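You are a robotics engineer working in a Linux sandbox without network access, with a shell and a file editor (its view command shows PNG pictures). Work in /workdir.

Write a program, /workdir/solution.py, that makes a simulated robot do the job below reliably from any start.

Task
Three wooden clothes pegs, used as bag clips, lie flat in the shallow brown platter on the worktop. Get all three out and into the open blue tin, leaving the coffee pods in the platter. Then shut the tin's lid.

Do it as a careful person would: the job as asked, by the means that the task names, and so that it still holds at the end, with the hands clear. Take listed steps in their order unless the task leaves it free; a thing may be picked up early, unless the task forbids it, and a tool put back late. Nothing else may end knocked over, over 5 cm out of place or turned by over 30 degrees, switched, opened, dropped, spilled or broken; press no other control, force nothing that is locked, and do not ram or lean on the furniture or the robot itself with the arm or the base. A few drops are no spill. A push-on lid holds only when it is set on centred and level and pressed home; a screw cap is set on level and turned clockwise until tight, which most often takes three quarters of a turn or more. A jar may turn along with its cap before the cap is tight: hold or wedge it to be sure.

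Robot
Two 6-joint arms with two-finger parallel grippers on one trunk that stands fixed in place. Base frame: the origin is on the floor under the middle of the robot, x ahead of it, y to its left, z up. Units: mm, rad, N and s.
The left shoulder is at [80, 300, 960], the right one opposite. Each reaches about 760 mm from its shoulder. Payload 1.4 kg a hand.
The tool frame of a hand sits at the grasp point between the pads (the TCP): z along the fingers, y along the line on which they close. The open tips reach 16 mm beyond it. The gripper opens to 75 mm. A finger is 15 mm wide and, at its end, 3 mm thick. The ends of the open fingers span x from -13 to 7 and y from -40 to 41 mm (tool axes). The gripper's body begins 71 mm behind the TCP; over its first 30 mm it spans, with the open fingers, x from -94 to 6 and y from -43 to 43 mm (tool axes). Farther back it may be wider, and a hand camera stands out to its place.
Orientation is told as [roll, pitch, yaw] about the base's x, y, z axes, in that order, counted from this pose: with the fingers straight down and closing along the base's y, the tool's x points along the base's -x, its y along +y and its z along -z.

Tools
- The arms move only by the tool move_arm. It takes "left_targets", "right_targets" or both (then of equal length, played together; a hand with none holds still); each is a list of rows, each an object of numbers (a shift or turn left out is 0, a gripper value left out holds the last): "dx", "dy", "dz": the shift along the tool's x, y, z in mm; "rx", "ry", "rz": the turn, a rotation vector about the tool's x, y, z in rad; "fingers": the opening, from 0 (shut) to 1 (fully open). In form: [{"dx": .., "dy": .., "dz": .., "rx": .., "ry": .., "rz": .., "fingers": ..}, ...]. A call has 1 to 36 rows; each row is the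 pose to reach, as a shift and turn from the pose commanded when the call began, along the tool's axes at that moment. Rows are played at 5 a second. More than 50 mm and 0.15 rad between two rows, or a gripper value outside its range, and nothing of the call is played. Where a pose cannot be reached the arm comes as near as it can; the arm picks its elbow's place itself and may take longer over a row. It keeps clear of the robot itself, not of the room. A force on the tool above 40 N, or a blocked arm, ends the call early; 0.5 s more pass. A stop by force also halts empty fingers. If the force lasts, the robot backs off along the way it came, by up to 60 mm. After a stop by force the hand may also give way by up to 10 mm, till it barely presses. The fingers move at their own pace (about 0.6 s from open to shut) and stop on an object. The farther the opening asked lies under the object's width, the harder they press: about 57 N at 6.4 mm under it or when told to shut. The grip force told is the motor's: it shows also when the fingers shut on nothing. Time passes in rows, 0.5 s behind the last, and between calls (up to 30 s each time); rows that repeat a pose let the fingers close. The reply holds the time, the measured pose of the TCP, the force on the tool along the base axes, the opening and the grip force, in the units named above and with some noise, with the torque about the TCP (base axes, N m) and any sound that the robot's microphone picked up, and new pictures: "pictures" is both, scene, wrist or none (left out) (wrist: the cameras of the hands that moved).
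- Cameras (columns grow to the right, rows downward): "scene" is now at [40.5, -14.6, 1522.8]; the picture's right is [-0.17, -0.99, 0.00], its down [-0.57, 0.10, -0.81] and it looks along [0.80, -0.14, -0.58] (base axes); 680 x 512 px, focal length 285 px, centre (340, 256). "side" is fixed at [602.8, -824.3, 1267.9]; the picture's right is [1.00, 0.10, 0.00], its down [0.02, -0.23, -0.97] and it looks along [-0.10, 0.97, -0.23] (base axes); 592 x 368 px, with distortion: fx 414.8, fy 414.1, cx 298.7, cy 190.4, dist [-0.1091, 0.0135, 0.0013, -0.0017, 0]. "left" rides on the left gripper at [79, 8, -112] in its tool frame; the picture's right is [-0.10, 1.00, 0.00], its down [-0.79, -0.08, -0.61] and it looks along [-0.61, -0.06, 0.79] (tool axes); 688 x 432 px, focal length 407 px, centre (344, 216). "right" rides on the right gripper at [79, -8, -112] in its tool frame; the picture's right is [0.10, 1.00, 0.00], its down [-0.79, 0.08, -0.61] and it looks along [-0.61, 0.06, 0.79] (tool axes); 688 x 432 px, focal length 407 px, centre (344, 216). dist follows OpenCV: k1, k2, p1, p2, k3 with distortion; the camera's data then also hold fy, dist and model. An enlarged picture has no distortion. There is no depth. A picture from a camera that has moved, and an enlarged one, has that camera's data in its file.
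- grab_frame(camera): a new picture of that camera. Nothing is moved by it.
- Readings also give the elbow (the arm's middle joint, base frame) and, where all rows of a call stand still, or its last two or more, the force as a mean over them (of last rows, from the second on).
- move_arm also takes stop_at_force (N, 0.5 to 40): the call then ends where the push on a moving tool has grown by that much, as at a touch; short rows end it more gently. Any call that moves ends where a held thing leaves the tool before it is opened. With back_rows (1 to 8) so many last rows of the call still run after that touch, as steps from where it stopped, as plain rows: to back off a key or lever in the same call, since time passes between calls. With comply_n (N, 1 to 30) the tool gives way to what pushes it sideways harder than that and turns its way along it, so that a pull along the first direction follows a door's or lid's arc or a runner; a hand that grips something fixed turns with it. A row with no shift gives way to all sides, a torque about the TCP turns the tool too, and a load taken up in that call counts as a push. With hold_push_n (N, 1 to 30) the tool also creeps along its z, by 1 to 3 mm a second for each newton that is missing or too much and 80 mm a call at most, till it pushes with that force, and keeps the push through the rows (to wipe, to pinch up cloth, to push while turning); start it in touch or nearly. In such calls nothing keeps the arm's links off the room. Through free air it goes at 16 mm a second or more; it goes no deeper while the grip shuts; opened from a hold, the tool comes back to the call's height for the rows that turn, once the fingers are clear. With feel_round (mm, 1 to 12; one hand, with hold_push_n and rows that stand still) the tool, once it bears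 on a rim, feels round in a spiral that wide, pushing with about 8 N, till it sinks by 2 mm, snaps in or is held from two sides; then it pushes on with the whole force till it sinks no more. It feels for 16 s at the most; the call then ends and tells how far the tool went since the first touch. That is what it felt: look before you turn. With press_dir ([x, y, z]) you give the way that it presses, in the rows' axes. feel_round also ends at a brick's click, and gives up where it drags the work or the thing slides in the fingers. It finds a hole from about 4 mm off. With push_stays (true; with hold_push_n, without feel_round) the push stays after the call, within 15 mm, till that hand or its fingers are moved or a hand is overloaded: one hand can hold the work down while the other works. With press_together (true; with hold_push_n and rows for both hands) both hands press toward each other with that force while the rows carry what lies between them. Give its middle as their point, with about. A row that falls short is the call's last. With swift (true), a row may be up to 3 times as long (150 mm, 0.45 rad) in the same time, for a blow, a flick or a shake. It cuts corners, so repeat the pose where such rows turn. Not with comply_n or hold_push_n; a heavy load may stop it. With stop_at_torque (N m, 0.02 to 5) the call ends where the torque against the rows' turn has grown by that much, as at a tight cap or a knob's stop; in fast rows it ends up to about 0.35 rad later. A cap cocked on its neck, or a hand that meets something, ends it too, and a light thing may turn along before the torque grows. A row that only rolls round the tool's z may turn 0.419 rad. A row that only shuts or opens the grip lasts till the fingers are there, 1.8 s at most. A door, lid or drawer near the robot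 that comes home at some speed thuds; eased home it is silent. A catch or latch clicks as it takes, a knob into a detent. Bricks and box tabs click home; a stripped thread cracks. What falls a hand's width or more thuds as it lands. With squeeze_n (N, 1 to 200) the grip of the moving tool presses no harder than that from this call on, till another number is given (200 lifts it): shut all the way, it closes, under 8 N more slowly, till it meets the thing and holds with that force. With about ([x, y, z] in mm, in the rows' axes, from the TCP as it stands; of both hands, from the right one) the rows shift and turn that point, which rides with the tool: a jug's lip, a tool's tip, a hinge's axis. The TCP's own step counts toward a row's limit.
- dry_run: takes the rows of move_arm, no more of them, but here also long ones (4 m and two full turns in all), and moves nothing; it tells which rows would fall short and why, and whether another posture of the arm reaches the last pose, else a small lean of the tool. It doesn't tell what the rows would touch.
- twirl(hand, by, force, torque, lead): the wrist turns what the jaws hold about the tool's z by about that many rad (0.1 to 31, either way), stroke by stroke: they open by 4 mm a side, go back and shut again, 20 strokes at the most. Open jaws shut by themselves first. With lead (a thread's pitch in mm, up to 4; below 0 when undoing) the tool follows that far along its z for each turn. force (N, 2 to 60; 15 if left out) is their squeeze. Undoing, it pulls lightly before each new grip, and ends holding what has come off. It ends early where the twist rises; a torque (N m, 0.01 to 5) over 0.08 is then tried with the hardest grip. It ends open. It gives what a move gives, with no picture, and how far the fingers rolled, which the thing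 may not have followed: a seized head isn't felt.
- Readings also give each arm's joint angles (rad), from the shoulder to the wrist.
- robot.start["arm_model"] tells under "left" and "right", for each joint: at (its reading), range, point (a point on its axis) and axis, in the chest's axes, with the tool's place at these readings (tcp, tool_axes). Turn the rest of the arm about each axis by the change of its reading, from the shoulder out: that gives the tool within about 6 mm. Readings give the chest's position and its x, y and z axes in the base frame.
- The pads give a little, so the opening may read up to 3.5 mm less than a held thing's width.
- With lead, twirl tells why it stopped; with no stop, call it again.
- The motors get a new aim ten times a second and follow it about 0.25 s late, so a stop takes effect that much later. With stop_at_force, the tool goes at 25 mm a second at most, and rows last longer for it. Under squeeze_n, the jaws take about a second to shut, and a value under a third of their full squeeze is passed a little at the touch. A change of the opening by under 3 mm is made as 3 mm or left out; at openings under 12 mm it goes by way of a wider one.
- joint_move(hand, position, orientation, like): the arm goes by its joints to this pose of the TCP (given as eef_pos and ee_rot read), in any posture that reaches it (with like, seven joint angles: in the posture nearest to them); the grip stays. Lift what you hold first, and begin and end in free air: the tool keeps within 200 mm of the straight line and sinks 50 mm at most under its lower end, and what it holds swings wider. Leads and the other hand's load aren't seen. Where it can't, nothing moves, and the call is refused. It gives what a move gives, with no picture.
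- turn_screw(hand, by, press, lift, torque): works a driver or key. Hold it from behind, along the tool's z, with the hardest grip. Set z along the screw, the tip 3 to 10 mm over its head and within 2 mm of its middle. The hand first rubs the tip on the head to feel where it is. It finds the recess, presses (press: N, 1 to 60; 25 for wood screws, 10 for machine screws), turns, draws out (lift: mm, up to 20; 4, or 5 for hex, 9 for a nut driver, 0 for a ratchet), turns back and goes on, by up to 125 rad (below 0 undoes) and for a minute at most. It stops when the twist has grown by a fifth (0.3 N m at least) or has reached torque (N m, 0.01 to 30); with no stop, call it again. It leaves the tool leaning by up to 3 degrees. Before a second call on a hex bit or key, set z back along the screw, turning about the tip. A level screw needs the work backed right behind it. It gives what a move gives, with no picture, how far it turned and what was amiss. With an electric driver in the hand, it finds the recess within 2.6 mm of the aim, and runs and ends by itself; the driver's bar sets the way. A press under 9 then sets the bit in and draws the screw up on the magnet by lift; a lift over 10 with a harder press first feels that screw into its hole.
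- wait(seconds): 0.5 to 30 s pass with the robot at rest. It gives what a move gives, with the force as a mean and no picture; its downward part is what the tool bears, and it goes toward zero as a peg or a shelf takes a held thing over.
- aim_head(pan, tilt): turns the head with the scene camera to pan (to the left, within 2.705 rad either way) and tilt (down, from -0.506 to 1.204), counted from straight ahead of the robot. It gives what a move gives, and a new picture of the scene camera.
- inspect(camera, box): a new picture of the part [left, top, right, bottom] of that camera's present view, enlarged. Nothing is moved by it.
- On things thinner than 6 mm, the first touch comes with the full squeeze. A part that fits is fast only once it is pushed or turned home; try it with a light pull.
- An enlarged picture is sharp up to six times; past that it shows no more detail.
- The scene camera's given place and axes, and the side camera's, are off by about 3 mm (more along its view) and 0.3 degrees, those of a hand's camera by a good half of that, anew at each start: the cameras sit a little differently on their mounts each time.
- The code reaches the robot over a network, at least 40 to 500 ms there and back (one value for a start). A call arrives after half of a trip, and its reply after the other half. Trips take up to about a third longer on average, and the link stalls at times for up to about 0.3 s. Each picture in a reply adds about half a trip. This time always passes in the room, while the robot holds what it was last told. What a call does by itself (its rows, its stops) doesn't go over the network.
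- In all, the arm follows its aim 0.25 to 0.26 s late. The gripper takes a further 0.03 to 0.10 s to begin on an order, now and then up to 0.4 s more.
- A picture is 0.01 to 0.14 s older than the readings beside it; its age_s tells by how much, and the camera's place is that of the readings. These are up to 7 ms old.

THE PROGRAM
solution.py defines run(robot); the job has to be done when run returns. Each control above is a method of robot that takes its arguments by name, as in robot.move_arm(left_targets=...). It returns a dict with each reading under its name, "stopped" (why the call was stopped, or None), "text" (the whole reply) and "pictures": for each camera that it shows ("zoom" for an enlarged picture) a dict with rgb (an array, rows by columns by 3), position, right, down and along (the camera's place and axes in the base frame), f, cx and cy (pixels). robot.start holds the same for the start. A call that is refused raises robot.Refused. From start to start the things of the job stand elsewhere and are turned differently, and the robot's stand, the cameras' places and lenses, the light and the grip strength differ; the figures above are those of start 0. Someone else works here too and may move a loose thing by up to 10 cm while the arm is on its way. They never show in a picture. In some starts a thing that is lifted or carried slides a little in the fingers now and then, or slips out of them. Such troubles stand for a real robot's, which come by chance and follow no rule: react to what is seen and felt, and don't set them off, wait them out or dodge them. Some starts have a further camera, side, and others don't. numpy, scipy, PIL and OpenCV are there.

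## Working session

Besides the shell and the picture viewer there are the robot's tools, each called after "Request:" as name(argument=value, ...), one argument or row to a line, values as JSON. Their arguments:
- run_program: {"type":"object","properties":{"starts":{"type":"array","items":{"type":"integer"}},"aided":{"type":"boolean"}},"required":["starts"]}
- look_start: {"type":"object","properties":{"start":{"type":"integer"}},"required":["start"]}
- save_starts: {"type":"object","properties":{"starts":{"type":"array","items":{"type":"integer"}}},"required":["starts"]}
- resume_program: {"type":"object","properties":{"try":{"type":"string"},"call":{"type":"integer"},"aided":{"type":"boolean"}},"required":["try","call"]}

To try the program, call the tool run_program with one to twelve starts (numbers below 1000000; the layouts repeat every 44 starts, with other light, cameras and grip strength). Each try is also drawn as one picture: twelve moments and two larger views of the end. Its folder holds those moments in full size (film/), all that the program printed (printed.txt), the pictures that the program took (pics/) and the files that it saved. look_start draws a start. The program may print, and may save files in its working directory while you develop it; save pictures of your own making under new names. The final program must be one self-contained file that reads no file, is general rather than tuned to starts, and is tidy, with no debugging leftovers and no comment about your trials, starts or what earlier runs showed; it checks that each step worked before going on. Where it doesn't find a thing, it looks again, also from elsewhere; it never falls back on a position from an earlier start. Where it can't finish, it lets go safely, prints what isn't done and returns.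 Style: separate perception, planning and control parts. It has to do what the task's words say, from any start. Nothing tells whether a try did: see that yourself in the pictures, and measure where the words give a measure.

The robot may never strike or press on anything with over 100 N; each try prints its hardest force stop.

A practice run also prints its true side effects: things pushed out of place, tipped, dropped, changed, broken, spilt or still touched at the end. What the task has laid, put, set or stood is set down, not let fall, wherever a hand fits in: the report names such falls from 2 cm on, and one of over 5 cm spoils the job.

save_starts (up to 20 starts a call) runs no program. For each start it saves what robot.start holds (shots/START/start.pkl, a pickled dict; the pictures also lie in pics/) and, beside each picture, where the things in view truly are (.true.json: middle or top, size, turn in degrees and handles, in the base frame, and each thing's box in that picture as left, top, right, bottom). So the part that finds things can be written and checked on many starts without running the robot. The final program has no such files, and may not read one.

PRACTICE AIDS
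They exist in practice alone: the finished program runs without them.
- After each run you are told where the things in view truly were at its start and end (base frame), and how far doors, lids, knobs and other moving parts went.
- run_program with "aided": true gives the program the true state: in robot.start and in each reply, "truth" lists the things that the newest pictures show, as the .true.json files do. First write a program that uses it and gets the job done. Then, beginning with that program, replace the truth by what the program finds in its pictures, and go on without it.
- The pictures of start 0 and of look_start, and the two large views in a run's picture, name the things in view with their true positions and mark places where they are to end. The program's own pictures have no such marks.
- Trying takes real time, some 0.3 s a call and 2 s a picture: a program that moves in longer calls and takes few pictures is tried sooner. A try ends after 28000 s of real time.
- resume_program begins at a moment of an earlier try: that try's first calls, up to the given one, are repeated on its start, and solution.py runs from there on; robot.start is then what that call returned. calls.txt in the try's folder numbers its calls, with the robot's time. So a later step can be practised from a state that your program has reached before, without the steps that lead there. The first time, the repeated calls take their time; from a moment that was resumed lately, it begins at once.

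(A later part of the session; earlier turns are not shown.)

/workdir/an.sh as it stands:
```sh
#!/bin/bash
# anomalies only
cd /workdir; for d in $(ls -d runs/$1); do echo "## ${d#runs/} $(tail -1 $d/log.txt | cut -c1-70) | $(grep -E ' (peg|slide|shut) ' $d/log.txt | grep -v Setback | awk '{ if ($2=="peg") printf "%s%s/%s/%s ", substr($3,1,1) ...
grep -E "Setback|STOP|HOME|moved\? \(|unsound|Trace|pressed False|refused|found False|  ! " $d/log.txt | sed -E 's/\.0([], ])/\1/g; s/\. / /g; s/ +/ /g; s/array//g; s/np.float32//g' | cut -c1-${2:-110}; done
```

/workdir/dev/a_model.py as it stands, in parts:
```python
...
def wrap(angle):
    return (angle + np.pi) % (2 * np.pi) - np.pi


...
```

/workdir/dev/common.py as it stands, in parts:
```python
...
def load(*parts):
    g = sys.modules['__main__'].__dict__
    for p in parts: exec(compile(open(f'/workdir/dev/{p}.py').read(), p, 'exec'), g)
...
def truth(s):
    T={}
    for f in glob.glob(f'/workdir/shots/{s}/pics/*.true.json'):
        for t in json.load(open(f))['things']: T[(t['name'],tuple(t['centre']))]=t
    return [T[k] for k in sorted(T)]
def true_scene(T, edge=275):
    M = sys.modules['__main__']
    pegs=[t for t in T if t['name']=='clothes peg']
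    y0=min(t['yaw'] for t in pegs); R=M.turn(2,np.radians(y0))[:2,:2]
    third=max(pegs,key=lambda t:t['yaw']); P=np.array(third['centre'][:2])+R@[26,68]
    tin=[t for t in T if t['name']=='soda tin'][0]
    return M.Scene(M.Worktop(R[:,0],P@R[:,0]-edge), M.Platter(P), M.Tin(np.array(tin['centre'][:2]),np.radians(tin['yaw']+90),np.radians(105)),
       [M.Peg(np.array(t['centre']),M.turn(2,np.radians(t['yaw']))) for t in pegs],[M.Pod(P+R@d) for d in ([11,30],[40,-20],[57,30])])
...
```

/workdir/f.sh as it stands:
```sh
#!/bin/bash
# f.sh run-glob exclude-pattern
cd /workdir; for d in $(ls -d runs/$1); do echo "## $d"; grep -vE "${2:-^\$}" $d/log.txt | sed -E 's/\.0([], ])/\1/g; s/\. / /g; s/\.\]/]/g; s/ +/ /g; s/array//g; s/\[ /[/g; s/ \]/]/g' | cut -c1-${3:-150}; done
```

Request:
run_program(
  starts=[122,132,133,134,135,136,137,138,139,140,141,142],
  aided=false,
)

```text
start 122: the program ran to its end; ended at 433 s after 366 calls; force stops 0; side effects: none; picture: runs/039_start122/film.png
truly, at the start (base frame, mm): clothes peg middle [555.0, -55.0, 891.0], turned 0.0 degrees; soda tin middle [393.0, 146.0, 937.0], turned -93.0 degrees; clothes peg middle [552.0, -95.0, 891.0], turned 0.0 degrees; clothes peg middle [584.0, -148.0, 891.0], turned 8.0 degrees; soda tin lid middle [454.0, 143.0, 1040.0], turned to 105.0 degrees (shut 0.0, open 105.0); cutlery drawer middle [550.0, -88.0, 728.0], slid to 0.0 (shut 0.0, open 368.0); platter middle [610.0, -80.0, 899.0], turned 0.0 degrees; coffee jug middle [651.0, 362.0, 1010.0], turned 150.0 degrees; coffee pod middle [650.0, -100.0, 897.0], turned 0.0 degrees; coffee pad middle [650.0, 500.0, 899.0], turned 0.0 degrees; baking cupboard door middle [375.0, 262.0, 494.0], turned to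 0.0 degrees (shut 0.0, open 105.0); coffee pod middle [621.0, -50.0, 897.0], turned 0.0 degrees; wooden board middle [710.0, -315.0, 887.0], turned -3.0 degrees; sink left door middle [375.0, -428.0, 494.0], turned to 0.0 degrees (shut 0.0, open 105.0); coffee pod middle [667.0, -50.0, 897.0], turned 0.0 degrees; glass dish middle [750.0, -315.0, 925.0], turned 0.0 degrees
truly, at the end (base frame, mm): clothes peg middle [404.0, 143.0, 895.0], turned -89.0 degrees; soda tin middle [392.0, 146.0, 937.0], turned -93.0 degrees; clothes peg middle [391.0, 146.0, 889.0], turned 78.0 degrees; clothes peg middle [416.0, 152.0, 890.0], turned -84.0 degrees; soda tin lid middle [391.0, 146.0, 1000.0], turned to -0.0 degrees (shut 0.0, open 105.0); coffee jug middle [651.0, 362.0, 1010.0], turned 150.0 degrees; coffee pad middle [650.0, 500.0, 899.0], turned 0.0 degrees
truly, parts that move: soda tin lid turns from 0 (shut) to 105 (open) degrees: 105 at the start, -0 to 105 on the way, -0 at the end; cutlery drawer slides from 0 (shut) to 368 (open) mm: 0 at the start, 0 to 0 on the way, 0 at the end; baking cupboard door turns from 0 (shut) to 105 (open) degrees: 0 at the start, 0 to 0 on the way, 0 at the end; sink left door turns from 0 (shut) to 105 (open) degrees: 0 at the start, 0 to 0 on the way, 0 at the end; coffee maker switch turns from -10 (shut) to 10 (open) degrees: -10 at the start, -10 to -10 on the way, -10 at the end; pod machine lid turns from 0 (shut) to 100 (open) degrees: -0 at the start, -0 to -0 on the way, -0 at the end; pod coffee machine cup key slides from 0 (shut) to 3 (open) mm: -0 at the start, -0 to -0 on the way, -0 at the end; kettle lid turns from 0 (shut) to 82 (open) degrees: -0 at the start, -0 to -0 on the way, -0 at the end

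start 132: the program ran to its end; ended at 436 s after 310 calls; force stops 0; side effects: none; picture: runs/039_start132/film.png
truly, at the start (base frame, mm): clothes peg middle [705.0, -105.0, 891.0], turned 0.0 degrees; soda tin middle [545.0, -63.0, 937.0], turned -90.0 degrees; clothes peg middle [702.0, -145.0, 891.0], turned 0.0 degrees; clothes peg middle [734.0, -198.0, 891.0], turned 8.0 degrees; soda tin lid middle [606.0, -63.0, 1040.0], turned to 105.0 degrees (shut 0.0, open 105.0); coffee maker switch middle [746.0, 260.0, 898.0], turned to -10.0 degrees (shut -10.0, open 10.0); cutlery drawer middle [700.0, -138.0, 728.0], slid to 0.0 (shut 0.0, open 368.0); platter middle [760.0, -130.0, 899.0], turned 0.0 degrees; baking cupboard door middle [525.0, 212.0, 494.0], turned to 0.0 degrees (shut 0.0, open 105.0); coffee pod middle [771.0, -100.0, 897.0], turned 0.0 degrees; coffee pod middle [800.0, -150.0, 897.0], turned 0.0 degrees; coffee pad middle [800.0, 450.0, 899.0], turned 0.0 degrees; coffee jug middle [801.0, 312.0, 1010.0], turned 150.0 degrees; sink left door middle [525.0, -478.0, 494.0], turned to 0.0 degrees (shut 0.0, open 105.0)
truly, at the end (base frame, mm): clothes peg middle [534.0, -71.0, 902.0], turned 109.0 degrees; soda tin middle [536.0, -64.0, 937.0], turned -95.0 degrees; clothes peg middle [543.0, -69.0, 889.0], turned 78.0 degrees; clothes peg middle [529.0, -66.0, 890.0], turned 78.0 degrees; soda tin lid middle [535.0, -64.0, 1000.0], turned to -0.0 degrees (shut 0.0, open 105.0)
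truly, parts that move: soda tin lid turns from 0 (shut) to 105 (open) degrees: 105 at the start, -0 to 105 on the way, -0 at the end; coffee maker switch turns from -10 (shut) to 10 (open) degrees: -10 at the start, -10 to -10 on the way, -10 at the end; cutlery drawer slides from 0 (shut) to 368 (open) mm: 0 at the start, 0 to 0 on the way, 0 at the end; baking cupboard door turns from 0 (shut) to 105 (open) degrees: 0 at the start, 0 to 0 on the way, 0 at the end; sink left door turns from 0 (shut) to 105 (open) degrees: 0 at the start, 0 to 0 on the way, 0 at the end; pod machine lid turns from 0 (shut) to 100 (open) degrees: -0 at the start, -0 to -0 on the way, -0 at the end; kettle lid turns from 0 (shut) to 82 (open) degrees: -0 at the start, -0 to -0 on the way, -0 at the end

start 133: the program ran to its end; ended at 621 s after 478 calls; force stops 0; side effects: none; picture: runs/039_start133/film.png
truly, at the start (base frame, mm): clothes peg middle [605.0, -5.0, 891.0], turned 0.0 degrees; soda tin middle [437.0, 30.0, 937.0], turned -142.0 degrees; clothes peg middle [602.0, -45.0, 891.0], turned 0.0 degrees; clothes peg middle [634.0, -98.0, 891.0], turned 8.0 degrees; soda tin lid middle [475.0, -18.0, 1040.0], turned to 105.0 degrees (shut 0.0, open 105.0); coffee maker switch middle [646.0, 360.0, 898.0], turned to -10.0 degrees (shut -10.0, open 10.0); baking cupboard door middle [425.0, 312.0, 494.0], turned to 0.0 degrees (shut 0.0, open 105.0); sink left door middle [425.0, -378.0, 494.0], turned to 0.0 degrees (shut 0.0, open 105.0); cutlery drawer middle [600.0, -38.0, 728.0], slid to 0.0 (shut 0.0, open 368.0); coffee jug middle [701.0, 412.0, 1010.0], turned 150.0 degrees; platter middle [660.0, -30.0, 899.0], turned 0.0 degrees
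truly, at the end (base frame, mm): clothes peg middle [445.0, 32.0, 909.0], turned 48.0 degrees; soda tin middle [444.0, 36.0, 937.0], turned -141.0 degrees; clothes peg middle [446.0, 37.0, 899.0], turned 42.0 degrees; clothes peg middle [442.0, 34.0, 889.0], turned 40.0 degrees; soda tin lid middle [443.0, 37.0, 1000.0], turned to -0.0 degrees (shut 0.0, open 105.0); coffee maker switch middle [646.0, 360.0, 898.0], turned to -10.0 degrees (shut -10.0, open 10.0)
truly, parts that move: soda tin lid turns from 0 (shut) to 105 (open) degrees: 105 at the start, -0 to 105 on the way, -0 at the end; coffee maker switch turns from -10 (shut) to 10 (open) degrees: -10 at the start, -10 to -10 on the way, -10 at the end; baking cupboard door turns from 0 (shut) to 105 (open) degrees: 0 at the start, 0 to 0 on the way, 0 at the end; sink left door turns from 0 (shut) to 105 (open) degrees: 0 at the start, 0 to 0 on the way, 0 at the end; cutlery drawer slides from 0 (shut) to 368 (open) mm: 0 at the start, 0 to 0 on the way, 0 at the end; pod machine lid turns from 0 (shut) to 100 (open) degrees: -0 at the start, -0 to -0 on the way, -0 at the end; kettle lid turns from 0 (shut) to 82 (open) degrees: -0 at the start, -0 to -0 on the way, -0 at the end; pod coffee machine cup key slides from 0 (shut) to 3 (open) mm: -0 at the start, -0 to -0 on the way, -0 at the end

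start 134: the program ran to its end; ended at 358 s after 352 calls; force stops 0; side effects: none; picture: runs/039_start134/film.png
truly, at the start (base frame, mm): clothes peg middle [555.0, 45.0, 891.0], turned 0.0 degrees; soda tin middle [385.0, 235.0, 937.0], turned 36.0 degrees; clothes peg middle [552.0, 5.0, 891.0], turned 0.0 degrees; clothes peg middle [584.0, -48.0, 891.0], turned 8.0 degrees; soda tin lid middle [351.0, 283.0, 1040.0], turned to 103.0 degrees (shut 0.0, open 105.0); coffee jug middle [651.0, 462.0, 1010.0], turned 150.0 degrees; sink left door middle [375.0, -328.0, 494.0], turned to 0.0 degrees (shut 0.0, open 105.0); baking cupboard door middle [375.0, 362.0, 494.0], turned to 0.0 degrees (shut 0.0, open 105.0); wooden board middle [710.0, -215.0, 887.0], turned -3.0 degrees; coffee pad middle [650.0, 600.0, 899.0], turned 0.0 degrees; cutlery drawer middle [550.0, 12.0, 728.0], slid to 0.0 (shut 0.0, open 368.0); platter middle [610.0, 20.0, 899.0], turned 0.0 degrees
truly, at the end (base frame, mm): clothes peg middle [393.0, 234.0, 899.0], turned 44.0 degrees; soda tin middle [386.0, 235.0, 937.0], turned 36.0 degrees; clothes peg middle [391.0, 235.0, 909.0], turned 37.0 degrees; clothes peg middle [383.0, 228.0, 889.0], turned 33.0 degrees; soda tin lid middle [387.0, 233.0, 1000.0], turned to -0.0 degrees (shut 0.0, open 105.0); coffee maker switch middle [596.0, 410.0, 898.0], turned to -10.0 degrees (shut -10.0, open 10.0); coffee jug middle [651.0, 462.0, 1010.0], turned 150.0 degrees
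truly, parts that move: soda tin lid turns from 0 (shut) to 105 (open) degrees: 103 at the start, -0 to 103 on the way, -0 at the end; sink left door turns from 0 (shut) to 105 (open) degrees: 0 at the start, 0 to 0 on the way, 0 at the end; baking cupboard door turns from 0 (shut) to 105 (open) degrees: 0 at the start, 0 to 0 on the way, 0 at the end; cutlery drawer slides from 0 (shut) to 368 (open) mm: 0 at the start, 0 to 0 on the way, 0 at the end; coffee maker switch turns from -10 (shut) to 10 (open) degrees: -10 at the start, -10 to -10 on the way, -10 at the end; pod machine lid turns from 0 (shut) to 100 (open) degrees: -0 at the start, -0 to -0 on the way, -0 at the end; kettle lid turns from 0 (shut) to 82 (open) degrees: -0 at the start, -0 to -0 on the way, -0 at the end; pod coffee machine cup key slides from 0 (shut) to 3 (open) mm: -0 at the start, -0 to -0 on the way, -0 at the end

start 135: the program ran to its end; ended at 493 s after 438 calls; force stops 0; side effects: none; picture: runs/039_start135/film.png
truly, at the start (base frame, mm): clothes peg middle [605.0, -55.0, 891.0], turned 0.0 degrees; soda tin middle [467.0, 142.0, 937.0], turned -48.0 degrees; clothes peg middle [602.0, -95.0, 891.0], turned 0.0 degrees; clothes peg middle [634.0, -148.0, 891.0], turned 8.0 degrees; soda tin lid middle [512.0, 182.0, 1040.0], turned to 105.0 degrees (shut 0.0, open 105.0); cutlery drawer middle [600.0, -88.0, 728.0], slid to 0.0 (shut 0.0, open 368.0); baking cupboard door middle [425.0, 262.0, 494.0], turned to 0.0 degrees (shut 0.0, open 105.0); platter middle [660.0, -80.0, 899.0], turned 0.0 degrees; sink left door middle [425.0, -428.0, 494.0], turned to 0.0 degrees (shut 0.0, open 105.0); coffee jug middle [701.0, 362.0, 1010.0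], turned 150.0 degrees; coffee pod middle [700.0, -100.0, 897.0], turned 0.0 degrees; coffee pod middle [671.0, -50.0, 897.0], turned 0.0 degrees; coffee pad middle [700.0, 500.0, 899.0], turned 0.0 degrees
truly, at the end (base frame, mm): clothes peg middle [475.0, 152.0, 890.0], turned -44.0 degrees; soda tin middle [470.0, 138.0, 937.0], turned -48.0 degrees; clothes peg middle [467.0, 142.0, 889.0], turned -45.0 degrees; clothes peg middle [497.0, 157.0, 890.0], turned 132.0 degrees; soda tin lid middle [469.0, 137.0, 1000.0], turned to -0.0 degrees (shut 0.0, open 105.0); coffee maker switch middle [646.0, 310.0, 898.0], turned to -10.0 degrees (shut -10.0, open 10.0)
truly, parts that move: soda tin lid turns from 0 (shut) to 105 (open) degrees: 105 at the start, -0 to 105 on the way, -0 at the end; cutlery drawer slides from 0 (shut) to 368 (open) mm: 0 at the start, 0 to 0 on the way, 0 at the end; baking cupboard door turns from 0 (shut) to 105 (open) degrees: 0 at the start, 0 to 0 on the way, 0 at the end; sink left door turns from 0 (shut) to 105 (open) degrees: 0 at the start, 0 to 0 on the way, 0 at the end; coffee maker switch turns from -10 (shut) to 10 (open) degrees: -10 at the start, -10 to -10 on the way, -10 at the end; pod machine lid turns from 0 (shut) to 100 (open) degrees: -0 at the start, -0 to -0 on the way, -0 at the end; pod coffee machine cup key slides from 0 (shut) to 3 (open) mm: -0 at the start, -0 to -0 on the way, -0 at the end; kettle lid turns from 0 (shut) to 82 (open) degrees: -0 at the start, -0 to -0 on the way, -0 at the end

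start 136: the program ran to its end; ended at 363 s after 356 calls; force stops 0; side effects: none; picture: runs/039_start136/film.png
truly, at the start (base frame, mm): clothes peg middle [605.0, -5.0, 891.0], turned 0.0 degrees; soda tin middle [425.0, 73.0, 937.0], turned -133.0 degrees; clothes peg middle [602.0, -45.0, 891.0], turned 0.0 degrees; clothes peg middle [634.0, -98.0, 891.0], turned 8.0 degrees; soda tin lid middle [470.0, 32.0, 1040.0], turned to 105.0 degrees (shut 0.0, open 105.0); sink left door middle [425.0, -378.0, 494.0], turned to 0.0 degrees (shut 0.0, open 105.0); baking cupboard door middle [425.0, 312.0, 494.0], turned to 0.0 degrees (shut 0.0, open 105.0); cutlery drawer middle [600.0, -38.0, 728.0], slid to 0.0 (shut 0.0, open 368.0); coffee jug middle [701.0, 412.0, 1010.0], turned 150.0 degrees; platter middle [660.0, -30.0, 899.0], turned 0.0 degrees
truly, at the end (base frame, mm): clothes peg middle [429.0, 71.0, 889.0], turned 49.0 degrees; soda tin middle [431.0, 80.0, 937.0], turned -134.0 degrees; clothes peg middle [426.0, 93.0, 890.0], turned 56.0 degrees; clothes peg middle [415.0, 96.0, 890.0], turned 56.0 degrees; soda tin lid middle [430.0, 81.0, 1000.0], turned to -0.0 degrees (shut 0.0, open 105.0); coffee maker switch middle [646.0, 360.0, 898.0], turned to -10.0 degrees (shut -10.0, open 10.0)
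truly, parts that move: soda tin lid turns from 0 (shut) to 105 (open) degrees: 105 at the start, -0 to 105 on the way, -0 at the end; sink left door turns from 0 (shut) to 105 (open) degrees: 0 at the start, 0 to 0 on the way, 0 at the end; baking cupboard door turns from 0 (shut) to 105 (open) degrees: 0 at the start, 0 to 0 on the way, 0 at the end; cutlery drawer slides from 0 (shut) to 368 (open) mm: 0 at the start, 0 to 0 on the way, 0 at the end; coffee maker switch turns from -10 (shut) to 10 (open) degrees: -10 at the start, -10 to -10 on the way, -10 at the end; pod machine lid turns from 0 (shut) to 100 (open) degrees: -0 at the start, -0 to -0 on the way, -0 at the end; pod coffee machine cup key slides from 0 (shut) to 3 (open) mm: -0 at the start, -0 to -0 on the way, -0 at the end; kettle lid turns from 0 (shut) to 82 (open) degrees: -0 at the start, -0 to -0 on the way, -0 at the end

start 137: the program ran to its end; ended at 346 s after 365 calls; force stops 0; side effects: none; picture: runs/039_start137/film.png
truly, at the start (base frame, mm): clothes peg middle [605.0, -105.0, 891.0], turned 0.0 degrees; soda tin middle [429.0, -113.0, 937.0], turned 140.0 degrees; clothes peg middle [602.0, -145.0, 891.0], turned 0.0 degrees; clothes peg middle [634.0, -198.0, 891.0], turned 8.0 degrees; soda tin lid middle [390.0, -160.0, 1040.0], turned to 105.0 degrees (shut 0.0, open 105.0); coffee maker switch middle [646.0, 260.0, 898.0], turned to -10.0 degrees (shut -10.0, open 10.0); cutlery drawer middle [600.0, -138.0, 728.0], slid to 0.0 (shut 0.0, open 368.0); platter middle [660.0, -130.0, 899.0], turned 0.0 degrees; baking cupboard door middle [425.0, 212.0, 494.0], turned to 0.0 degrees (shut 0.0, open 105.0); coffee pod middle [671.0,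 -100.0, 897.0], turned 0.0 degrees; coffee pad middle [700.0, 450.0, 899.0], turned 0.0 degrees; coffee jug middle [701.0, 312.0, 1010.0], turned 150.0 degrees; coffee pod middle [700.0, -150.0, 897.0], turned 0.0 degrees; sink left door middle [425.0, -478.0, 494.0], turned to 0.0 degrees (shut 0.0, open 105.0)
truly, at the end (base frame, mm): clothes peg middle [447.0, -130.0, 902.0], turned 43.0 degrees; soda tin middle [435.0, -116.0, 937.0], turned 138.0 degrees; clothes peg middle [429.0, -124.0, 890.0], turned -42.0 degrees; clothes peg middle [437.0, -113.0, 889.0], turned -39.0 degrees; soda tin lid middle [436.0, -115.0, 1000.0], turned to -0.0 degrees (shut 0.0, open 105.0); coffee maker switch middle [646.0, 260.0, 898.0], turned to -10.0 degrees (shut -10.0, open 10.0)
truly, parts that move: soda tin lid turns from 0 (shut) to 105 (open) degrees: 105 at the start, -0 to 105 on the way, -0 at the end; coffee maker switch turns from -10 (shut) to 10 (open) degrees: -10 at the start, -10 to -10 on the way, -10 at the end; cutlery drawer slides from 0 (shut) to 368 (open) mm: 0 at the start, 0 to 0 on the way, 0 at the end; baking cupboard door turns from 0 (shut) to 105 (open) degrees: 0 at the start, 0 to 0 on the way, 0 at the end; sink left door turns from 0 (shut) to 105 (open) degrees: 0 at the start, 0 to 0 on the way, 0 at the end; pod machine lid turns from 0 (shut) to 100 (open) degrees: -0 at the start, -0 to -0 on the way, -0 at the end; kettle lid turns from 0 (shut) to 82 (open) degrees: -0 at the start, -0 to -0 on the way, -0 at the end

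start 138: the program ran to its end; ended at 365 s after 390 calls; force stops 0; side effects: none; picture: runs/039_start138/film.png
truly, at the start (base frame, mm): clothes peg middle [605.0, -5.0, 891.0], turned 0.0 degrees; soda tin middle [422.0, 102.0, 937.0], turned -171.0 degrees; clothes peg middle [602.0, -45.0, 891.0], turned 0.0 degrees; clothes peg middle [634.0, -98.0, 891.0], turned 8.0 degrees; soda tin lid middle [432.0, 42.0, 1040.0], turned to 105.0 degrees (shut 0.0, open 105.0); coffee maker switch middle [646.0, 360.0, 898.0], turned to -10.0 degrees (shut -10.0, open 10.0); baking cupboard door middle [425.0, 312.0, 494.0], turned to 0.0 degrees (shut 0.0, open 105.0); sink left door middle [425.0, -378.0, 494.0], turned to 0.0 degrees (shut 0.0, open 105.0); cutlery drawer middle [600.0, -38.0, 728.0], slid to 0.0 (shut 0.0, open 368.0); coffee jug middle [701.0, 412.0, 1010.0], turned 150.0 degrees; platter middle [660.0, -30.0, 899.0], turned 0.0 degrees
truly, at the end (base frame, mm): clothes peg middle [421.0, 89.0, 890.0], turned 19.0 degrees; soda tin middle [423.0, 101.0, 937.0], turned -170.0 degrees; clothes peg middle [422.0, 104.0, 890.0], turned 18.0 degrees; clothes peg middle [413.0, 116.0, 889.0], turned 16.0 degrees; soda tin lid middle [422.0, 103.0, 1000.0], turned to -0.0 degrees (shut 0.0, open 105.0); coffee maker switch middle [646.0, 360.0, 898.0], turned to -10.0 degrees (shut -10.0, open 10.0)
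truly, parts that move: soda tin lid turns from 0 (shut) to 105 (open) degrees: 105 at the start, -0 to 105 on the way, -0 at the end; coffee maker switch turns from -10 (shut) to 10 (open) degrees: -10 at the start, -10 to -10 on the way, -10 at the end; baking cupboard door turns from 0 (shut) to 105 (open) degrees: 0 at the start, 0 to 0 on the way, 0 at the end; sink left door turns from 0 (shut) to 105 (open) degrees: 0 at the start, 0 to 0 on the way, 0 at the end; cutlery drawer slides from 0 (shut) to 368 (open) mm: 0 at the start, 0 to 0 on the way, 0 at the end; pod machine lid turns from 0 (shut) to 100 (open) degrees: -0 at the start, -0 to -0 on the way, -0 at the end; pod coffee machine cup key slides from 0 (shut) to 3 (open) mm: -0 at the start, -0 to -0 on the way, -0 at the end; kettle lid turns from 0 (shut) to 82 (open) degrees: -0 at the start, -0 to -0 on the way, -0 at the end

start 139: the program ran to its end; ended at 338 s after 332 calls; force stops 0; side effects: none; picture: runs/039_start139/film.png
truly, at the start (base frame, mm): clothes peg middle [605.0, -5.0, 891.0], turned 0.0 degrees; soda tin middle [427.0, 126.0, 937.0], turned -167.0 degrees; clothes peg middle [602.0, -45.0, 891.0], turned 0.0 degrees; clothes peg middle [634.0, -98.0, 891.0], turned 8.0 degrees; soda tin lid middle [441.0, 67.0, 1040.0], turned to 105.0 degrees (shut 0.0, open 105.0); coffee maker switch middle [646.0, 360.0, 898.0], turned to -10.0 degrees (shut -10.0, open 10.0); baking cupboard door middle [425.0, 312.0, 494.0], turned to 0.0 degrees (shut 0.0, open 105.0); sink left door middle [425.0, -378.0, 494.0], turned to 0.0 degrees (shut 0.0, open 105.0); cutlery drawer middle [600.0, -38.0, 728.0], slid to 0.0 (shut 0.0, open 368.0);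 coffee jug middle [701.0, 412.0, 1010.0], turned 150.0 degrees; platter middle [660.0, -30.0, 899.0], turned 0.0 degrees
truly, at the end (base frame, mm): clothes peg middle [424.0, 118.0, 890.0], turned 16.0 degrees; soda tin middle [428.0, 126.0, 937.0], turned -167.0 degrees; clothes peg middle [430.0, 142.0, 889.0], turned 24.0 degrees; clothes peg middle [429.0, 98.0, 889.0], turned 13.0 degrees; soda tin lid middle [427.0, 127.0, 1000.0], turned to -0.0 degrees (shut 0.0, open 105.0); coffee maker switch middle [646.0, 360.0, 898.0], turned to -10.0 degrees (shut -10.0, open 10.0)
truly, parts that move: soda tin lid turns from 0 (shut) to 105 (open) degrees: 105 at the start, -0 to 105 on the way, -0 at the end; coffee maker switch turns from -10 (shut) to 10 (open) degrees: -10 at the start, -10 to -10 on the way, -10 at the end; baking cupboard door turns from 0 (shut) to 105 (open) degrees: 0 at the start, 0 to 0 on the way, 0 at the end; sink left door turns from 0 (shut) to 105 (open) degrees: 0 at the start, 0 to 0 on the way, 0 at the end; cutlery drawer slides from 0 (shut) to 368 (open) mm: 0 at the start, 0 to 0 on the way, 0 at the end; pod machine lid turns from 0 (shut) to 100 (open) degrees: -0 at the start, -0 to -0 on the way, -0 at the end; kettle lid turns from 0 (shut) to 82 (open) degrees: -0 at the start, -0 to -0 on the way, -0 at the end; pod coffee machine cup key slides from 0 (shut) to 3 (open) mm: -0 at the start, -0 to -0 on the way, -0 at the end

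start 140: the program ran to its end; ended at 47 s after 18 calls; force stops 0; side effects: none; picture: runs/039_start140/film.png
truly, at the start (base frame, mm): clothes peg middle [755.0, 45.0, 891.0], turned 0.0 degrees; soda tin middle [591.0, 23.0, 937.0], turned 71.0 degrees; clothes peg middle [752.0, 5.0, 891.0], turned 0.0 degrees; clothes peg middle [784.0, -48.0, 891.0], turned 8.0 degrees; soda tin lid middle [534.0, 43.0, 1040.0], turned to 105.0 degrees (shut 0.0, open 105.0); sink left door middle [575.0, -328.0, 494.0], turned to 0.0 degrees (shut 0.0, open 105.0); baking cupboard door middle [575.0, 362.0, 494.0], turned to 0.0 degrees (shut 0.0, open 105.0)
truly, at the end (base frame, mm): clothes peg middle [755.0, 45.0, 891.0], turned 0.0 degrees; soda tin middle [614.0, 95.0, 937.0], turned 88.0 degrees; clothes peg middle [752.0, 5.0, 891.0], turned 0.0 degrees; clothes peg middle [784.0, -48.0, 891.0], turned 8.0 degrees; soda tin lid middle [553.0, 97.0, 1040.0], turned to 105.0 degrees (shut 0.0, open 105.0)
truly, parts that move: soda tin lid turns from 0 (shut) to 105 (open) degrees: 105 at the start, 105 to 105 on the way, 105 at the end; sink left door turns from 0 (shut) to 105 (open) degrees: 0 at the start, 0 to 0 on the way, 0 at the end; baking cupboard door turns from 0 (shut) to 105 (open) degrees: 0 at the start, 0 to 0 on the way, 0 at the end; pod machine lid turns from 0 (shut) to 100 (open) degrees: -0 at the start, -0 to -0 on the way, -0 at the end; cutlery drawer slides from 0 (shut) to 368 (open) mm: 0 at the start, 0 to 0 on the way, 0 at the end; pod coffee machine cup key slides from 0 (shut) to 3 (open) mm: -0 at the start, -0 to -0 on the way, -0 at the end

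start 141: the program ran to its end; ended at 335 s after 339 calls; force stops 0; side effects: none; picture: runs/039_start141/film.png
truly, at the start (base frame, mm): clothes peg middle [605.0, -105.0, 891.0], turned 0.0 degrees; soda tin middle [457.0, 84.0, 937.0], turned 0.0 degrees; clothes peg middle [602.0, -145.0, 891.0], turned 0.0 degrees; clothes peg middle [634.0, -198.0, 891.0], turned 8.0 degrees; soda tin lid middle [457.0, 145.0, 1040.0], turned to 105.0 degrees (shut 0.0, open 105.0); coffee maker switch middle [646.0, 260.0, 898.0], turned to -10.0 degrees (shut -10.0, open 10.0); cutlery drawer middle [600.0, -138.0, 728.0], slid to 0.0 (shut 0.0, open 368.0); platter middle [660.0, -130.0, 899.0], turned 0.0 degrees; coffee pod middle [671.0, -100.0, 897.0], turned 0.0 degrees; baking cupboard door middle [425.0, 212.0, 494.0], turned to 0.0 degrees (shut 0.0, open 105.0); coffee pod middle [700.0, -150.0, 897.0], turned 0.0 degrees; coffee pad middle [700.0, 450.0, 899.0], turned 0.0 degrees; coffee jug middle [701.0, 312.0, 1010.0], turned 150.0 degrees; sink left door middle [425.0, -478.0, 494.0], turned to 0.0 degrees (shut 0.0, open 105.0)
truly, at the end (base frame, mm): clothes peg middle [450.0, 88.0, 889.0], turned 18.0 degrees; soda tin middle [457.0, 83.0, 937.0], turned 0.0 degrees; clothes peg middle [450.0, 114.0, 889.0], turned -3.0 degrees; clothes peg middle [453.0, 94.0, 899.0], turned 13.0 degrees; soda tin lid middle [457.0, 81.0, 1000.0], turned to -0.0 degrees (shut 0.0, open 105.0); coffee maker switch middle [646.0, 260.0, 898.0], turned to -10.0 degrees (shut -10.0, open 10.0)
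truly, parts that move: soda tin lid turns from 0 (shut) to 105 (open) degrees: 105 at the start, -0 to 105 on the way, -0 at the end; coffee maker switch turns from -10 (shut) to 10 (open) degrees: -10 at the start, -10 to -10 on the way, -10 at the end; cutlery drawer slides from 0 (shut) to 368 (open) mm: 0 at the start, 0 to 0 on the way, 0 at the end; baking cupboard door turns from 0 (shut) to 105 (open) degrees: 0 at the start, 0 to 0 on the way, 0 at the end; sink left door turns from 0 (shut) to 105 (open) degrees: 0 at the start, 0 to 0 on the way, 0 at the end; pod machine lid turns from 0 (shut) to 100 (open) degrees: -0 at the start, -0 to -0 on the way, -0 at the end; pod coffee machine cup key slides from 0 (shut) to 3 (open) mm: -0 at the start, -0 to -0 on the way, -0 at the end; kettle lid turns from 0 (shut) to 82 (open) degrees: -0 at the start, -0 to -0 on the way, -0 at the end

start 142: the program ran to its end; ended at 329 s after 340 calls; force stops 0; side effects: none; picture: runs/039_start142/film.png
truly, at the start (base frame, mm): clothes peg middle [605.0, 45.0, 891.0], turned 0.0 degrees; soda tin middle [433.0, 262.0, 937.0], turned 3.0 degrees; clothes peg middle [602.0, 5.0, 891.0], turned 0.0 degrees; clothes peg middle [634.0, -48.0, 891.0], turned 8.0 degrees; soda tin lid middle [430.0, 323.0, 1040.0], turned to 105.0 degrees (shut 0.0, open 105.0); coffee maker switch middle [646.0, 410.0, 898.0], turned to -10.0 degrees (shut -10.0, open 10.0); sink left door middle [425.0, -328.0, 494.0], turned to 0.0 degrees (shut 0.0, open 105.0); baking cupboard door middle [425.0, 362.0, 494.0], turned to 0.0 degrees (shut 0.0, open 105.0); coffee jug middle [701.0, 462.0, 1010.0], turned 150.0 degrees
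truly, at the end (base frame, mm): clothes peg middle [435.0, 262.0, 889.0], turned -1.0 degrees; soda tin middle [433.0, 261.0, 937.0], turned 3.0 degrees; clothes peg middle [424.0, 288.0, 889.0], turned 9.0 degrees; clothes peg middle [432.0, 251.0, 890.0], turned -1.0 degrees; soda tin lid middle [433.0, 260.0, 1000.0], turned to -0.0 degrees (shut 0.0, open 105.0); coffee maker switch middle [646.0, 410.0, 898.0], turned to -10.0 degrees (shut -10.0, open 10.0)
truly, parts that move: soda tin lid turns from 0 (shut) to 105 (open) degrees: 105 at the start, -0 to 105 on the way, -0 at the end; coffee maker switch turns from -10 (shut) to 10 (open) degrees: -10 at the start, -10 to -10 on the way, -10 at the end; sink left door turns from 0 (shut) to 105 (open) degrees: 0 at the start, 0 to 0 on the way, 0 at the end; baking cupboard door turns from 0 (shut) to 105 (open) degrees: 0 at the start, 0 to 0 on the way, 0 at the end; pod machine lid turns from 0 (shut) to 100 (open) degrees: -0 at the start, -0 to -0 on the way, -0 at the end; cutlery drawer slides from 0 (shut) to 368 (open) mm: 0 at the start, 0 to 0 on the way, 0 at the end; pod coffee machine cup key slides from 0 (shut) to 3 (open) mm: -0 at the start, -0 to -0 on the way, -0 at the end; kettle lid turns from 0 (shut) to 82 (open) degrees: -0 at the start, -0 to -0 on the way, -0 at the end
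```

```bash
cd /workdir && ./f.sh '039_start140' && ./an.sh '039*'
```

```text
## runs/039_start140
8 found True [0.72]
8 lookout left [732.7 38 893.7] True 28 [647.2 149.1 1050.6 0.8 -0.6 -2.2]
16 sight platter [-2 1 -1] [-0.8 1.3 2.4] 0.59 [2674, 2674]
16 found True [0.89, 0.8]
26 scene [591 22.1] 163 105 [808.3 19.6] [[751, 2], [757, 42], [782, -49]] 3 stowed 0
26 option [('tin', ([-0., -210])), ('platter', ([-95., 0]))] [('r', 51, 70), ('r', 11, 70), ('r', 5, 70)]
26 slide tin [-0 -210] right True 19 [3 1 0 0.1]
26 viewpoint True 1 [15.7 -2.2 -40.1 -0 -0 0]
40 moved? (([24.8, 73.6]), 18, 105) [5752, 0, 15385]
40 HOME tin [615.8 95.7]
40 Setback: the tin has been moved
46 found True [0.73, 0.66]
46 scene [614.7 95] 179 105 [808.5 18.9] [[782, -49], [750, 4], [757, 41]] 3 stowed 0
46 option [('tin', ([-22.4, -294])), ('platter', ([-95., 0]))] [('r', 11, 118), ('r', 5, 118), ('r', 5, 126)]
46 option [('tin', ([-22.4, -294])), ('platter', ([-135., 0]))] [('r', 8, 124), ('r', 6, 123), ('r', 3, 114)]
Not done: 3 peg(s) still lie outside the tin; the lid is not shut
## 039_start122 The pegs are in the tin and its lid is shut. | l1/89/35 l0/88/38 l20/61/31 l0/150/40 Ll32 
135 Setback: the peg is not where it was
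## 039_start132 The pegs are in the tin and its lid is shut. | r2/158/41 r10/146/39 r233/149/39 Lr30 
## 039_start133 The pegs are in the tin and its lid is shut. | r0/171/40 r28/185/39 r1/191/40 r175/232/39 r146/221/39 Lr11 
201 Setback: the fingers did not get the peg
382 ! 298 right hand out of reach, approached as far as the arm can: row 1 (row 1: the arm is stretched; short
397 Setback: the fingers did not get the peg
## 039_start134 The pegs are in the tin and its lid is shut. | l5/52/29 l0/67/28 l0/67/33 Ll5 
## 039_start135 The pegs are in the tin and its lid is shut. | l1/60/30 l2/60/31 l9/84/31 l2/103/38 l36/146/38 l13/171/40 r0/378/92 Ll8 
32 Setback: the peg is not where it was
75 Setback: the peg is not where it was
118 Setback: the peg is not where it was
160 Setback: the peg is not where it was
## 039_start136 The pegs are in the tin and its lid is shut. | r15/184/39 r0/224/70 r0/227/70 Lr28 
## 039_start137 The pegs are in the tin and its lid is shut. | r4/62/29 r150/109/38 l102/300/74 Lr5 
337 ! 355 right hand out of reach, approached as far as the arm can: row 1 (row 1: joint 4 at its end (1 is at
338 ! 356 right hand out of reach, approached as far as the arm can: row 1 (row 1: joint 4 at its end (1 is at
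## 039_start138 The pegs are in the tin and its lid is shut. | r5/252/39 r0/229/39 r0/279/39 Ll8 
## 039_start139 The pegs are in the tin and its lid is shut. | r1/296/40 r2/268/73 r4/277/73 Ll8 
## 039_start140 Not done: 3 peg(s) still lie outside the tin; the lid is not shut | St 
40 moved? (([24.8, 73.6]), 18, 105) [5752, 0, 15385]
40 HOME tin [615.8 95.7]
40 Setback: the tin has been moved
## 039_start141 The pegs are in the tin and its lid is shut. | l11/61/30 r1/272/42 r0/239/41 Ll5 
## 039_start142 The pegs are in the tin and its lid is shut. | l0/66/33 l8/54/29 l0/66/33 Ll5 
```

```bash
cd /workdir && cat t_sim.py dev/common.py && ./f.sh '039_start135' 'tracked|viewpoint' 130 | head -70
```

```text
import os; os.environ['OMP_NUM_THREADS']=os.environ['OPENBLAS_NUM_THREADS']='1'
import sys; sys.path.insert(0,'dev')
from common import *
load('a_model','b_see','c_plan')
def log(*a): pass
def sim(L,seed,jump=True):
    rng=np.random.default_rng(seed); st=start(L); arms=[ArmModel(st,h) for h in ('left','right')]; sc=true_scene(truth(L))
    for a in arms: a.note_sighting(np.append(rng.normal(size=3)*6,rng.normal(size=3)*0.04))
    while jump:
        t=Tin(sc.tin.xy+heading(rng.uniform(0,7))[:2]*rng.uniform(50,100),sc.tin.yaw+rng.uniform(-.35,.35),sc.tin.lid)
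        if sc.worktop.depth(t.xy)>48 and t.plan_distance(sc.platter.outline()).min()>3 and sc.platter.radius_of(t.xy)>150: sc=replace(sc,tin=t); break
    homes=dict(platter=sc.platter.xy,tin=sc.tin.xy); out=[]; t0=time.time(); head=f"{L} {seed} tin {np.round(sc.tin.xy)} {np.degrees(wrap(sc.tin.yaw)):.0f} pl {np.round(sc.platter.xy)}"
    for _ in range(10):
        if not sc.pegs: break
        T=choose_transfer(arms,sc)
        if T: out.append(f"{T.arm.hand[0]}{T.grasp.cost:.0f}/{T.release.drop:.0f}"); sc=sc.without(T.peg); continue
        S=make_room(arms,sc)
        if not S: out.append('STUCK'); break
        out.append(f"S{S[0][0][0]}{np.round(S[0][1]).astype(int).tolist()}"); sc=shifted(sc,*S[0])
    for n,h in homes.items():
        s=way_home(sc,n,h)
        if s is not None:
            p=best_arm(arms,plan_slide,sc,n,s)[1]
            if not p.sound: out.append('NOHOME')
            sc=shifted(sc,n,s)
    a,p=best_arm(arms,plan_shutting,sc); out.append(f"L{p.cost:.0f}"+('' if p.sound else ' NOLID'))
    return head+' '+' '.join(out)+f" {time.time()-t0:.0f}s"
if __name__=='__main__':
    for a in sys.argv[1:]:
        L,s=map(int,a.split(':')); print(sim(L,s,s>=0 and s<100),flush=True)
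import pickle, json, glob, os, time, sys
import numpy as np
np.set_printoptions(precision=2, suppress=True, linewidth=170)
def load(*parts):
    g = sys.modules['__main__'].__dict__
    for p in parts: exec(compile(open(f'/workdir/dev/{p}.py').read(), p, 'exec'), g)
def start(s): return pickle.load(open(f'/workdir/shots/{s}/start.pkl','rb'))
def truth(s):
    T={}
    for f in glob.glob(f'/workdir/shots/{s}/pics/*.true.json'):
        for t in json.load(open(f))['things']: T[(t['name'],tuple(t['centre']))]=t
    return [T[k] for k in sorted(T)]
def true_scene(T, edge=275):
    M = sys.modules['__main__']
    pegs=[t for t in T if t['name']=='clothes peg']
    y0=min(t['yaw'] for t in pegs); R=M.turn(2,np.radians(y0))[:2,:2]
    third=max(pegs,key=lambda t:t['yaw']); P=np.array(third['centre'][:2])+R@[26,68]
    tin=[t for t in T if t['name']=='soda tin'][0]
    return M.Scene(M.Worktop(R[:,0],P@R[:,0]-edge), M.Platter(P), M.Tin(np.array(tin['centre'][:2]),np.radians(tin['yaw']+90),np.radians(105)),
       [M.Peg(np.array(t['centre']),M.turn(2,np.radians(t['yaw']))) for t in pegs],[M.Pod(P+R@d) for d in ([11,30],[40,-20],[57,30])])
DBG={}

def log(*a): print(*a)
def pics(run):
    import cv2
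    P=pickle.load(open(sorted(glob.glob(f'/workdir/runs/*{run}'))[-1]+'/pics.pkl','rb'))
    for p in P: p['rgb']=cv2.imdecode(p['rgb'],1)
    return P
def undump(d):
    M = sys.modules['__main__']
    return M.Scene(M.Worktop(*d['top']), M.Platter(d['platter']), M.Tin(*d['tin']), [M.Peg(*p) for p in d['pegs']], [M.Pod(p) for p in d['pods']])
## runs/039_start135
6 found True [0.86, 0.77, 0.7]
6 scene [457.5 142.1] 41 105 [647 -79] [[619, -146], [588, -93], [592, -54]] 3 stowed 0
6 peg left [592.3 -53.6 891] -19 1 60 30
32 sight platter [-1 -4 -2] [-5.1 0 1.1] 0.25 [2357, 2345]
32 Setback: the peg is not where it was
51 found True [0.87, 0.77, 0.7]
51 scene [457.5 141.9] 41 105 [647 -79] [[619, -146], [588, -93], [591, -53]] 3 stowed 0
51 peg left [588.4 -93.1 891] -19 2 60 31
75 sight platter [-14 -0 5] [-3.4 -1.1 -0.5] 0.28 [1605, 1590]
75 Setback: the peg is not where it was
94 found True [0.87, 0.77, 0.7]
94 scene [457.5 141.9] 41 105 [646.9 -79.1] [[619, -146], [588, -93], [591, -54]] 3 stowed 0
94 peg left [588.4 -93.1 891] -2 9 84 31
118 sight platter [-13 -4 6] [-0 -2.8 0.7] 0.28 [2567, 2698]
118 Setback: the peg is not where it was
136 found True [0.87, 0.77, 0.7]
136 scene [457.5 142.1] 41 105 [646.9 -79] [[622, -145], [588, -93], [592, -54]] 3 stowed 0
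136 peg left [592.3 -53.5 891] -1 2 103 38
160 sight platter [10 -10 2] [-3.3 0.7 1.1] 0.24 [3358, 3189]
160 Setback: the peg is not where it was
178 found True [0.87, 0.77, 0.7]
178 scene [457.5 142.1] 41 105 [647 -79] [[619, -146], [588, -93], [592, -53]] 3 stowed 0
178 peg left [588.4 -93 891] 14 36 146 38
201 sight platter [-9 -3 5] [-0.4 -2.8 1] 0.35 [3270, 3342]
201 confirm 0.45 [8.7 -0 0] 0.41
201 refit [8.7 -0 0] 0 True 137 [-0 -0.3 0.9 -0.1 30.2 0.9]
219 touch True [1.6 -1.1 -2.9]
221 grip 11.5
237 sight tin [-14 0 9] [1.4 -2.1 -0.1] 0.97 [41714, 41712]
237 release True 81 drop 31
256 deep [3 -0.6 4.4] 11.5
258 opened 18.5
278 found True [0.87, 0.7]
278 scene [458.4 140.2] 41 105 [647 -79] [[619, -146], [592, -53]] 3 stowed 1
278 peg left [592.3 -53.5 891] 17 13 171 40
300 sight platter [-20 -2 6] [0.1 -3.4 0.3] 0.51 [3249, 2996]
300 confirm 0.5 [0.1 -0.1 0] 0.56
300 refit [0.1 -0.1 0] -1 True 36 [10.5 -0.3 0.9 -0 45.9 0.8]
318 touch True [3.6 -1.5 -1.9]
320 grip 11.2
335 sight tin [-16 1 9] [1.4 -2.6 -0.1] 0.95 [41828, 41835]
335 release True 130 drop 36
352 deep [0.1 -0.5 0.5] 11.2
354 opened 19.2
375 found True [0.88]
375 scene [460.3 138.4] 42 105 [642.2 -76.9] [[613, -144]] 3 stowed 2
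375 peg right [613.2 -143.7 891] 0 0 378 92
385 sight platter [-14 -0 -5] [-0.4 0.5 1.9] 0.46 [2489, 2489]
385 confirm 0.74 [0.3 -0.1 0] 0.59
385 refit [0.3 -0.1 0] 0 True 0 [-0.1 0.1 0.7 -0 28.7 0.7]
403 touch True [2.7 0.3 -0.3]
405 grip 11.3
416 sight tin [-11 -8 -0] [-2.6 0.3 0.9] 0.9 [29548, 29543]
416 release True 378 drop 92
428 deep [0.1 -0.5 0.1] 11.3
431 opened 19.3
448 scene [460.4 138.4] 42 105 [640.7 -77.8] [] 3 stowed 3
448 shut left True 8
459 sight tin [-15 1 8] [1.7 -2.1 0.3] 0.95 [33884, 33882]
480 touch True [0.2 -0.7 9.9]
483 pressed True [0.6 -1 8.3] wrist [0.29, -0.21, -1.16] [35 79 15] 1 [[7 4 1 7 0 -0 -2 1 -0]]
491 scene [461.6 139.2] 41 0 [640.7 -77.7] [] 3 stowed 3
The pegs are in the tin and its lid is shut.
```

View /workdir/runs/039_start140/film.png

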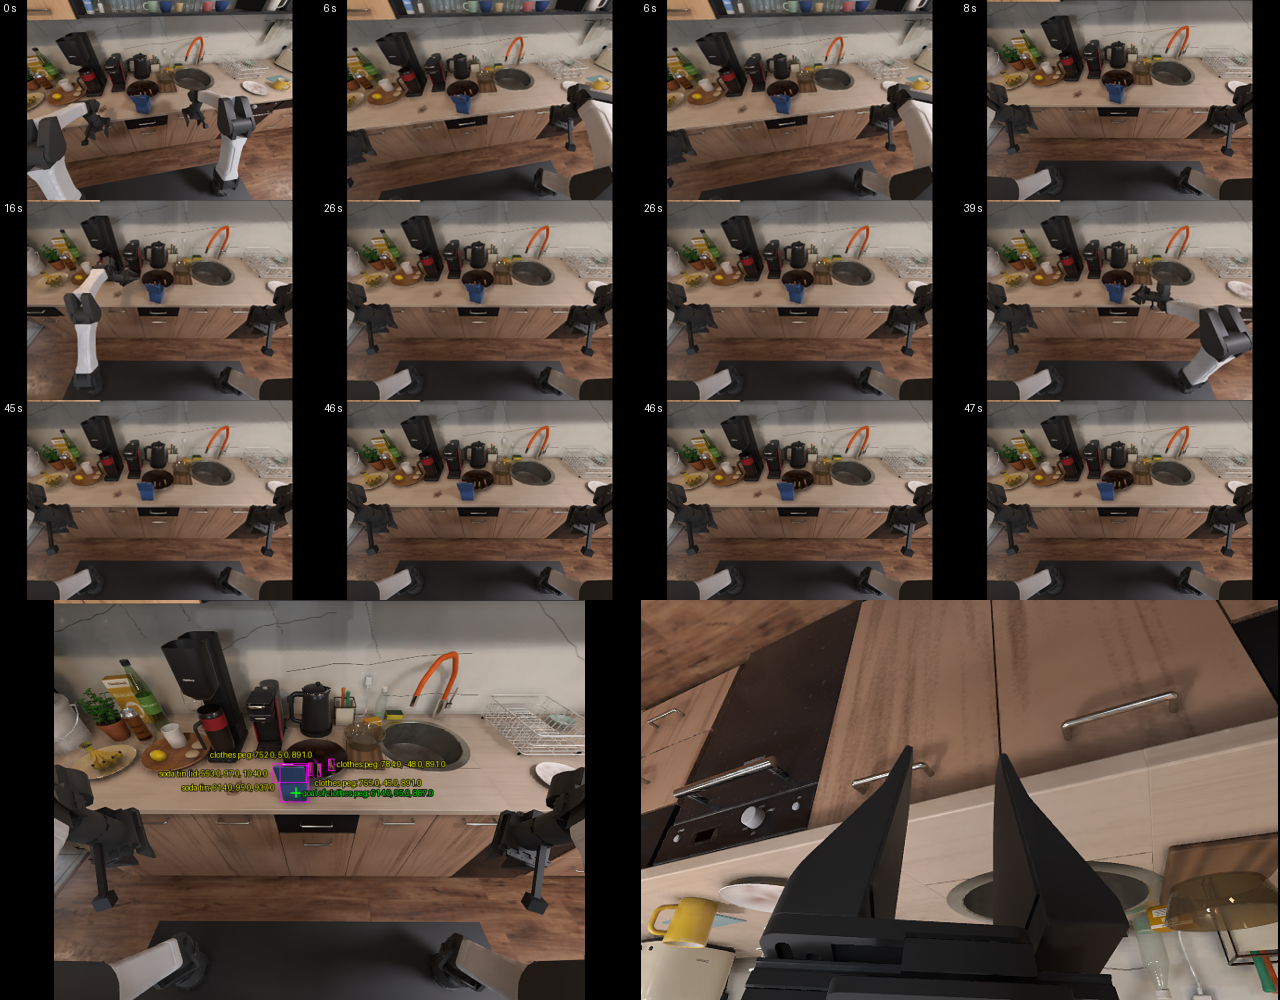

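```bash
cd /workdir && cat > t19.py <<'E'
import sys; sys.path.insert(0,'dev')
from common import *
load('a_model','b_see','c_plan')
for L in range(44):
    sc=true_scene(truth(L)); print(L, np.round(sc.platter.xy), np.round(sc.tin.xy), round(np.degrees(wrap(sc.tin.yaw))), end=' | ' if L%3!=2 else '\n')
E
python3 t19.py; ls *.txt data 2>/dev/null
```

```text
0 [ 760. -130.] [545. -63.] 0 | 1 [660. -30.] [437.  30.] -52 | 2 [610.  20.] [385. 235.] 127
3 [660. -80.] [467. 142.] 42 | 4 [660. -30.] [425.  73.] -43 | 5 [ 660. -130.] [ 429. -113.] -130
6 [660. -30.] [422. 102.] -81 | 7 [660. -30.] [427. 126.] -77 | 8 [810.  20.] [591.  23.] 161
9 [ 660. -130.] [457.  84.] 90 | 10 [660.  20.] [433. 262.] 93 | 11 [660.  70.] [419. 227.] 165
12 [660. -30.] [459. 224.] 86 | 13 [ 860. -130.] [629.  82.] -43 | 14 [660. -30.] [499. 178.] 176
15 [660. -30.] [455. 190.] 99 | 16 [ 760. -130.] [532. -82.] 99 | 17 [ 760. -130.] [539. 110.] 122
18 [660.  70.] [440. 205.] -163 | 19 [660. -30.] [436. 158.] -49 | 20 [660. -30.] [426. 102.] -61
21 [660. -80.] [429. 164.] 129 | 22 [810.  20.] [575.  40.] -162 | 23 [660. -30.] [478. 200.] -146
24 [660.  70.] [422.  72.] 107 | 25 [660. -30.] [451. 208.] -7 | 26 [660. -30.] [439. 173.] 150
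27 [ 728. -346.] [ 587. -156.] -36 | 28 [ 660. -230.] [458. -10.] -125 | 29 [660. -30.] [447. 230.] 104
30 [660. -30.] [424.  36.] 89 | 31 [660.  70.] [416. 133.] -3 | 32 [660.  70.] [438. 172.] 15
33 [610.  20.] [396. 164.] 97 | 34 [610. -80.] [393. 146.] -3 | 35 [660. -30.] [435. 154.] 0
36 [ 728. -346.] [ 598. -141.] 124 | 37 [660. -30.] [483. 206.] 24 | 38 [660. -80.] [490. 163.] 39
39 [760. 170.] [529. 152.] 156 | 40 [660. -30.] [461. 197.] 162 | 41 [660.  70.] [439. 181.] -8
42 [660.  20.] [475. 225.] -89 | 43 [660.  20.] [426. 251.] 46 | data:
007_start30.pkl
007_start33.pkl
008_start13.pkl
008_start17.pkl
009_start0.pkl
009_start1.pkl
009_start10.pkl
009_start12.pkl
009_start13.pkl
009_start17.pkl
009_start2.pkl
009_start27.pkl
009_start39.pkl
009_start4.pkl
009_start5.pkl
009_start8.pkl
010_start22.pkl
010_start36.pkl
010_start44.pkl
010_start54.pkl
010_start57.pkl
010_start61.pkl
sim_a.txt
sim_b.txt
surveys.pkl
sv_a_0.pkl
sv_a_1.pkl
sv_base_0.pkl
sv_base_1.pkl
```

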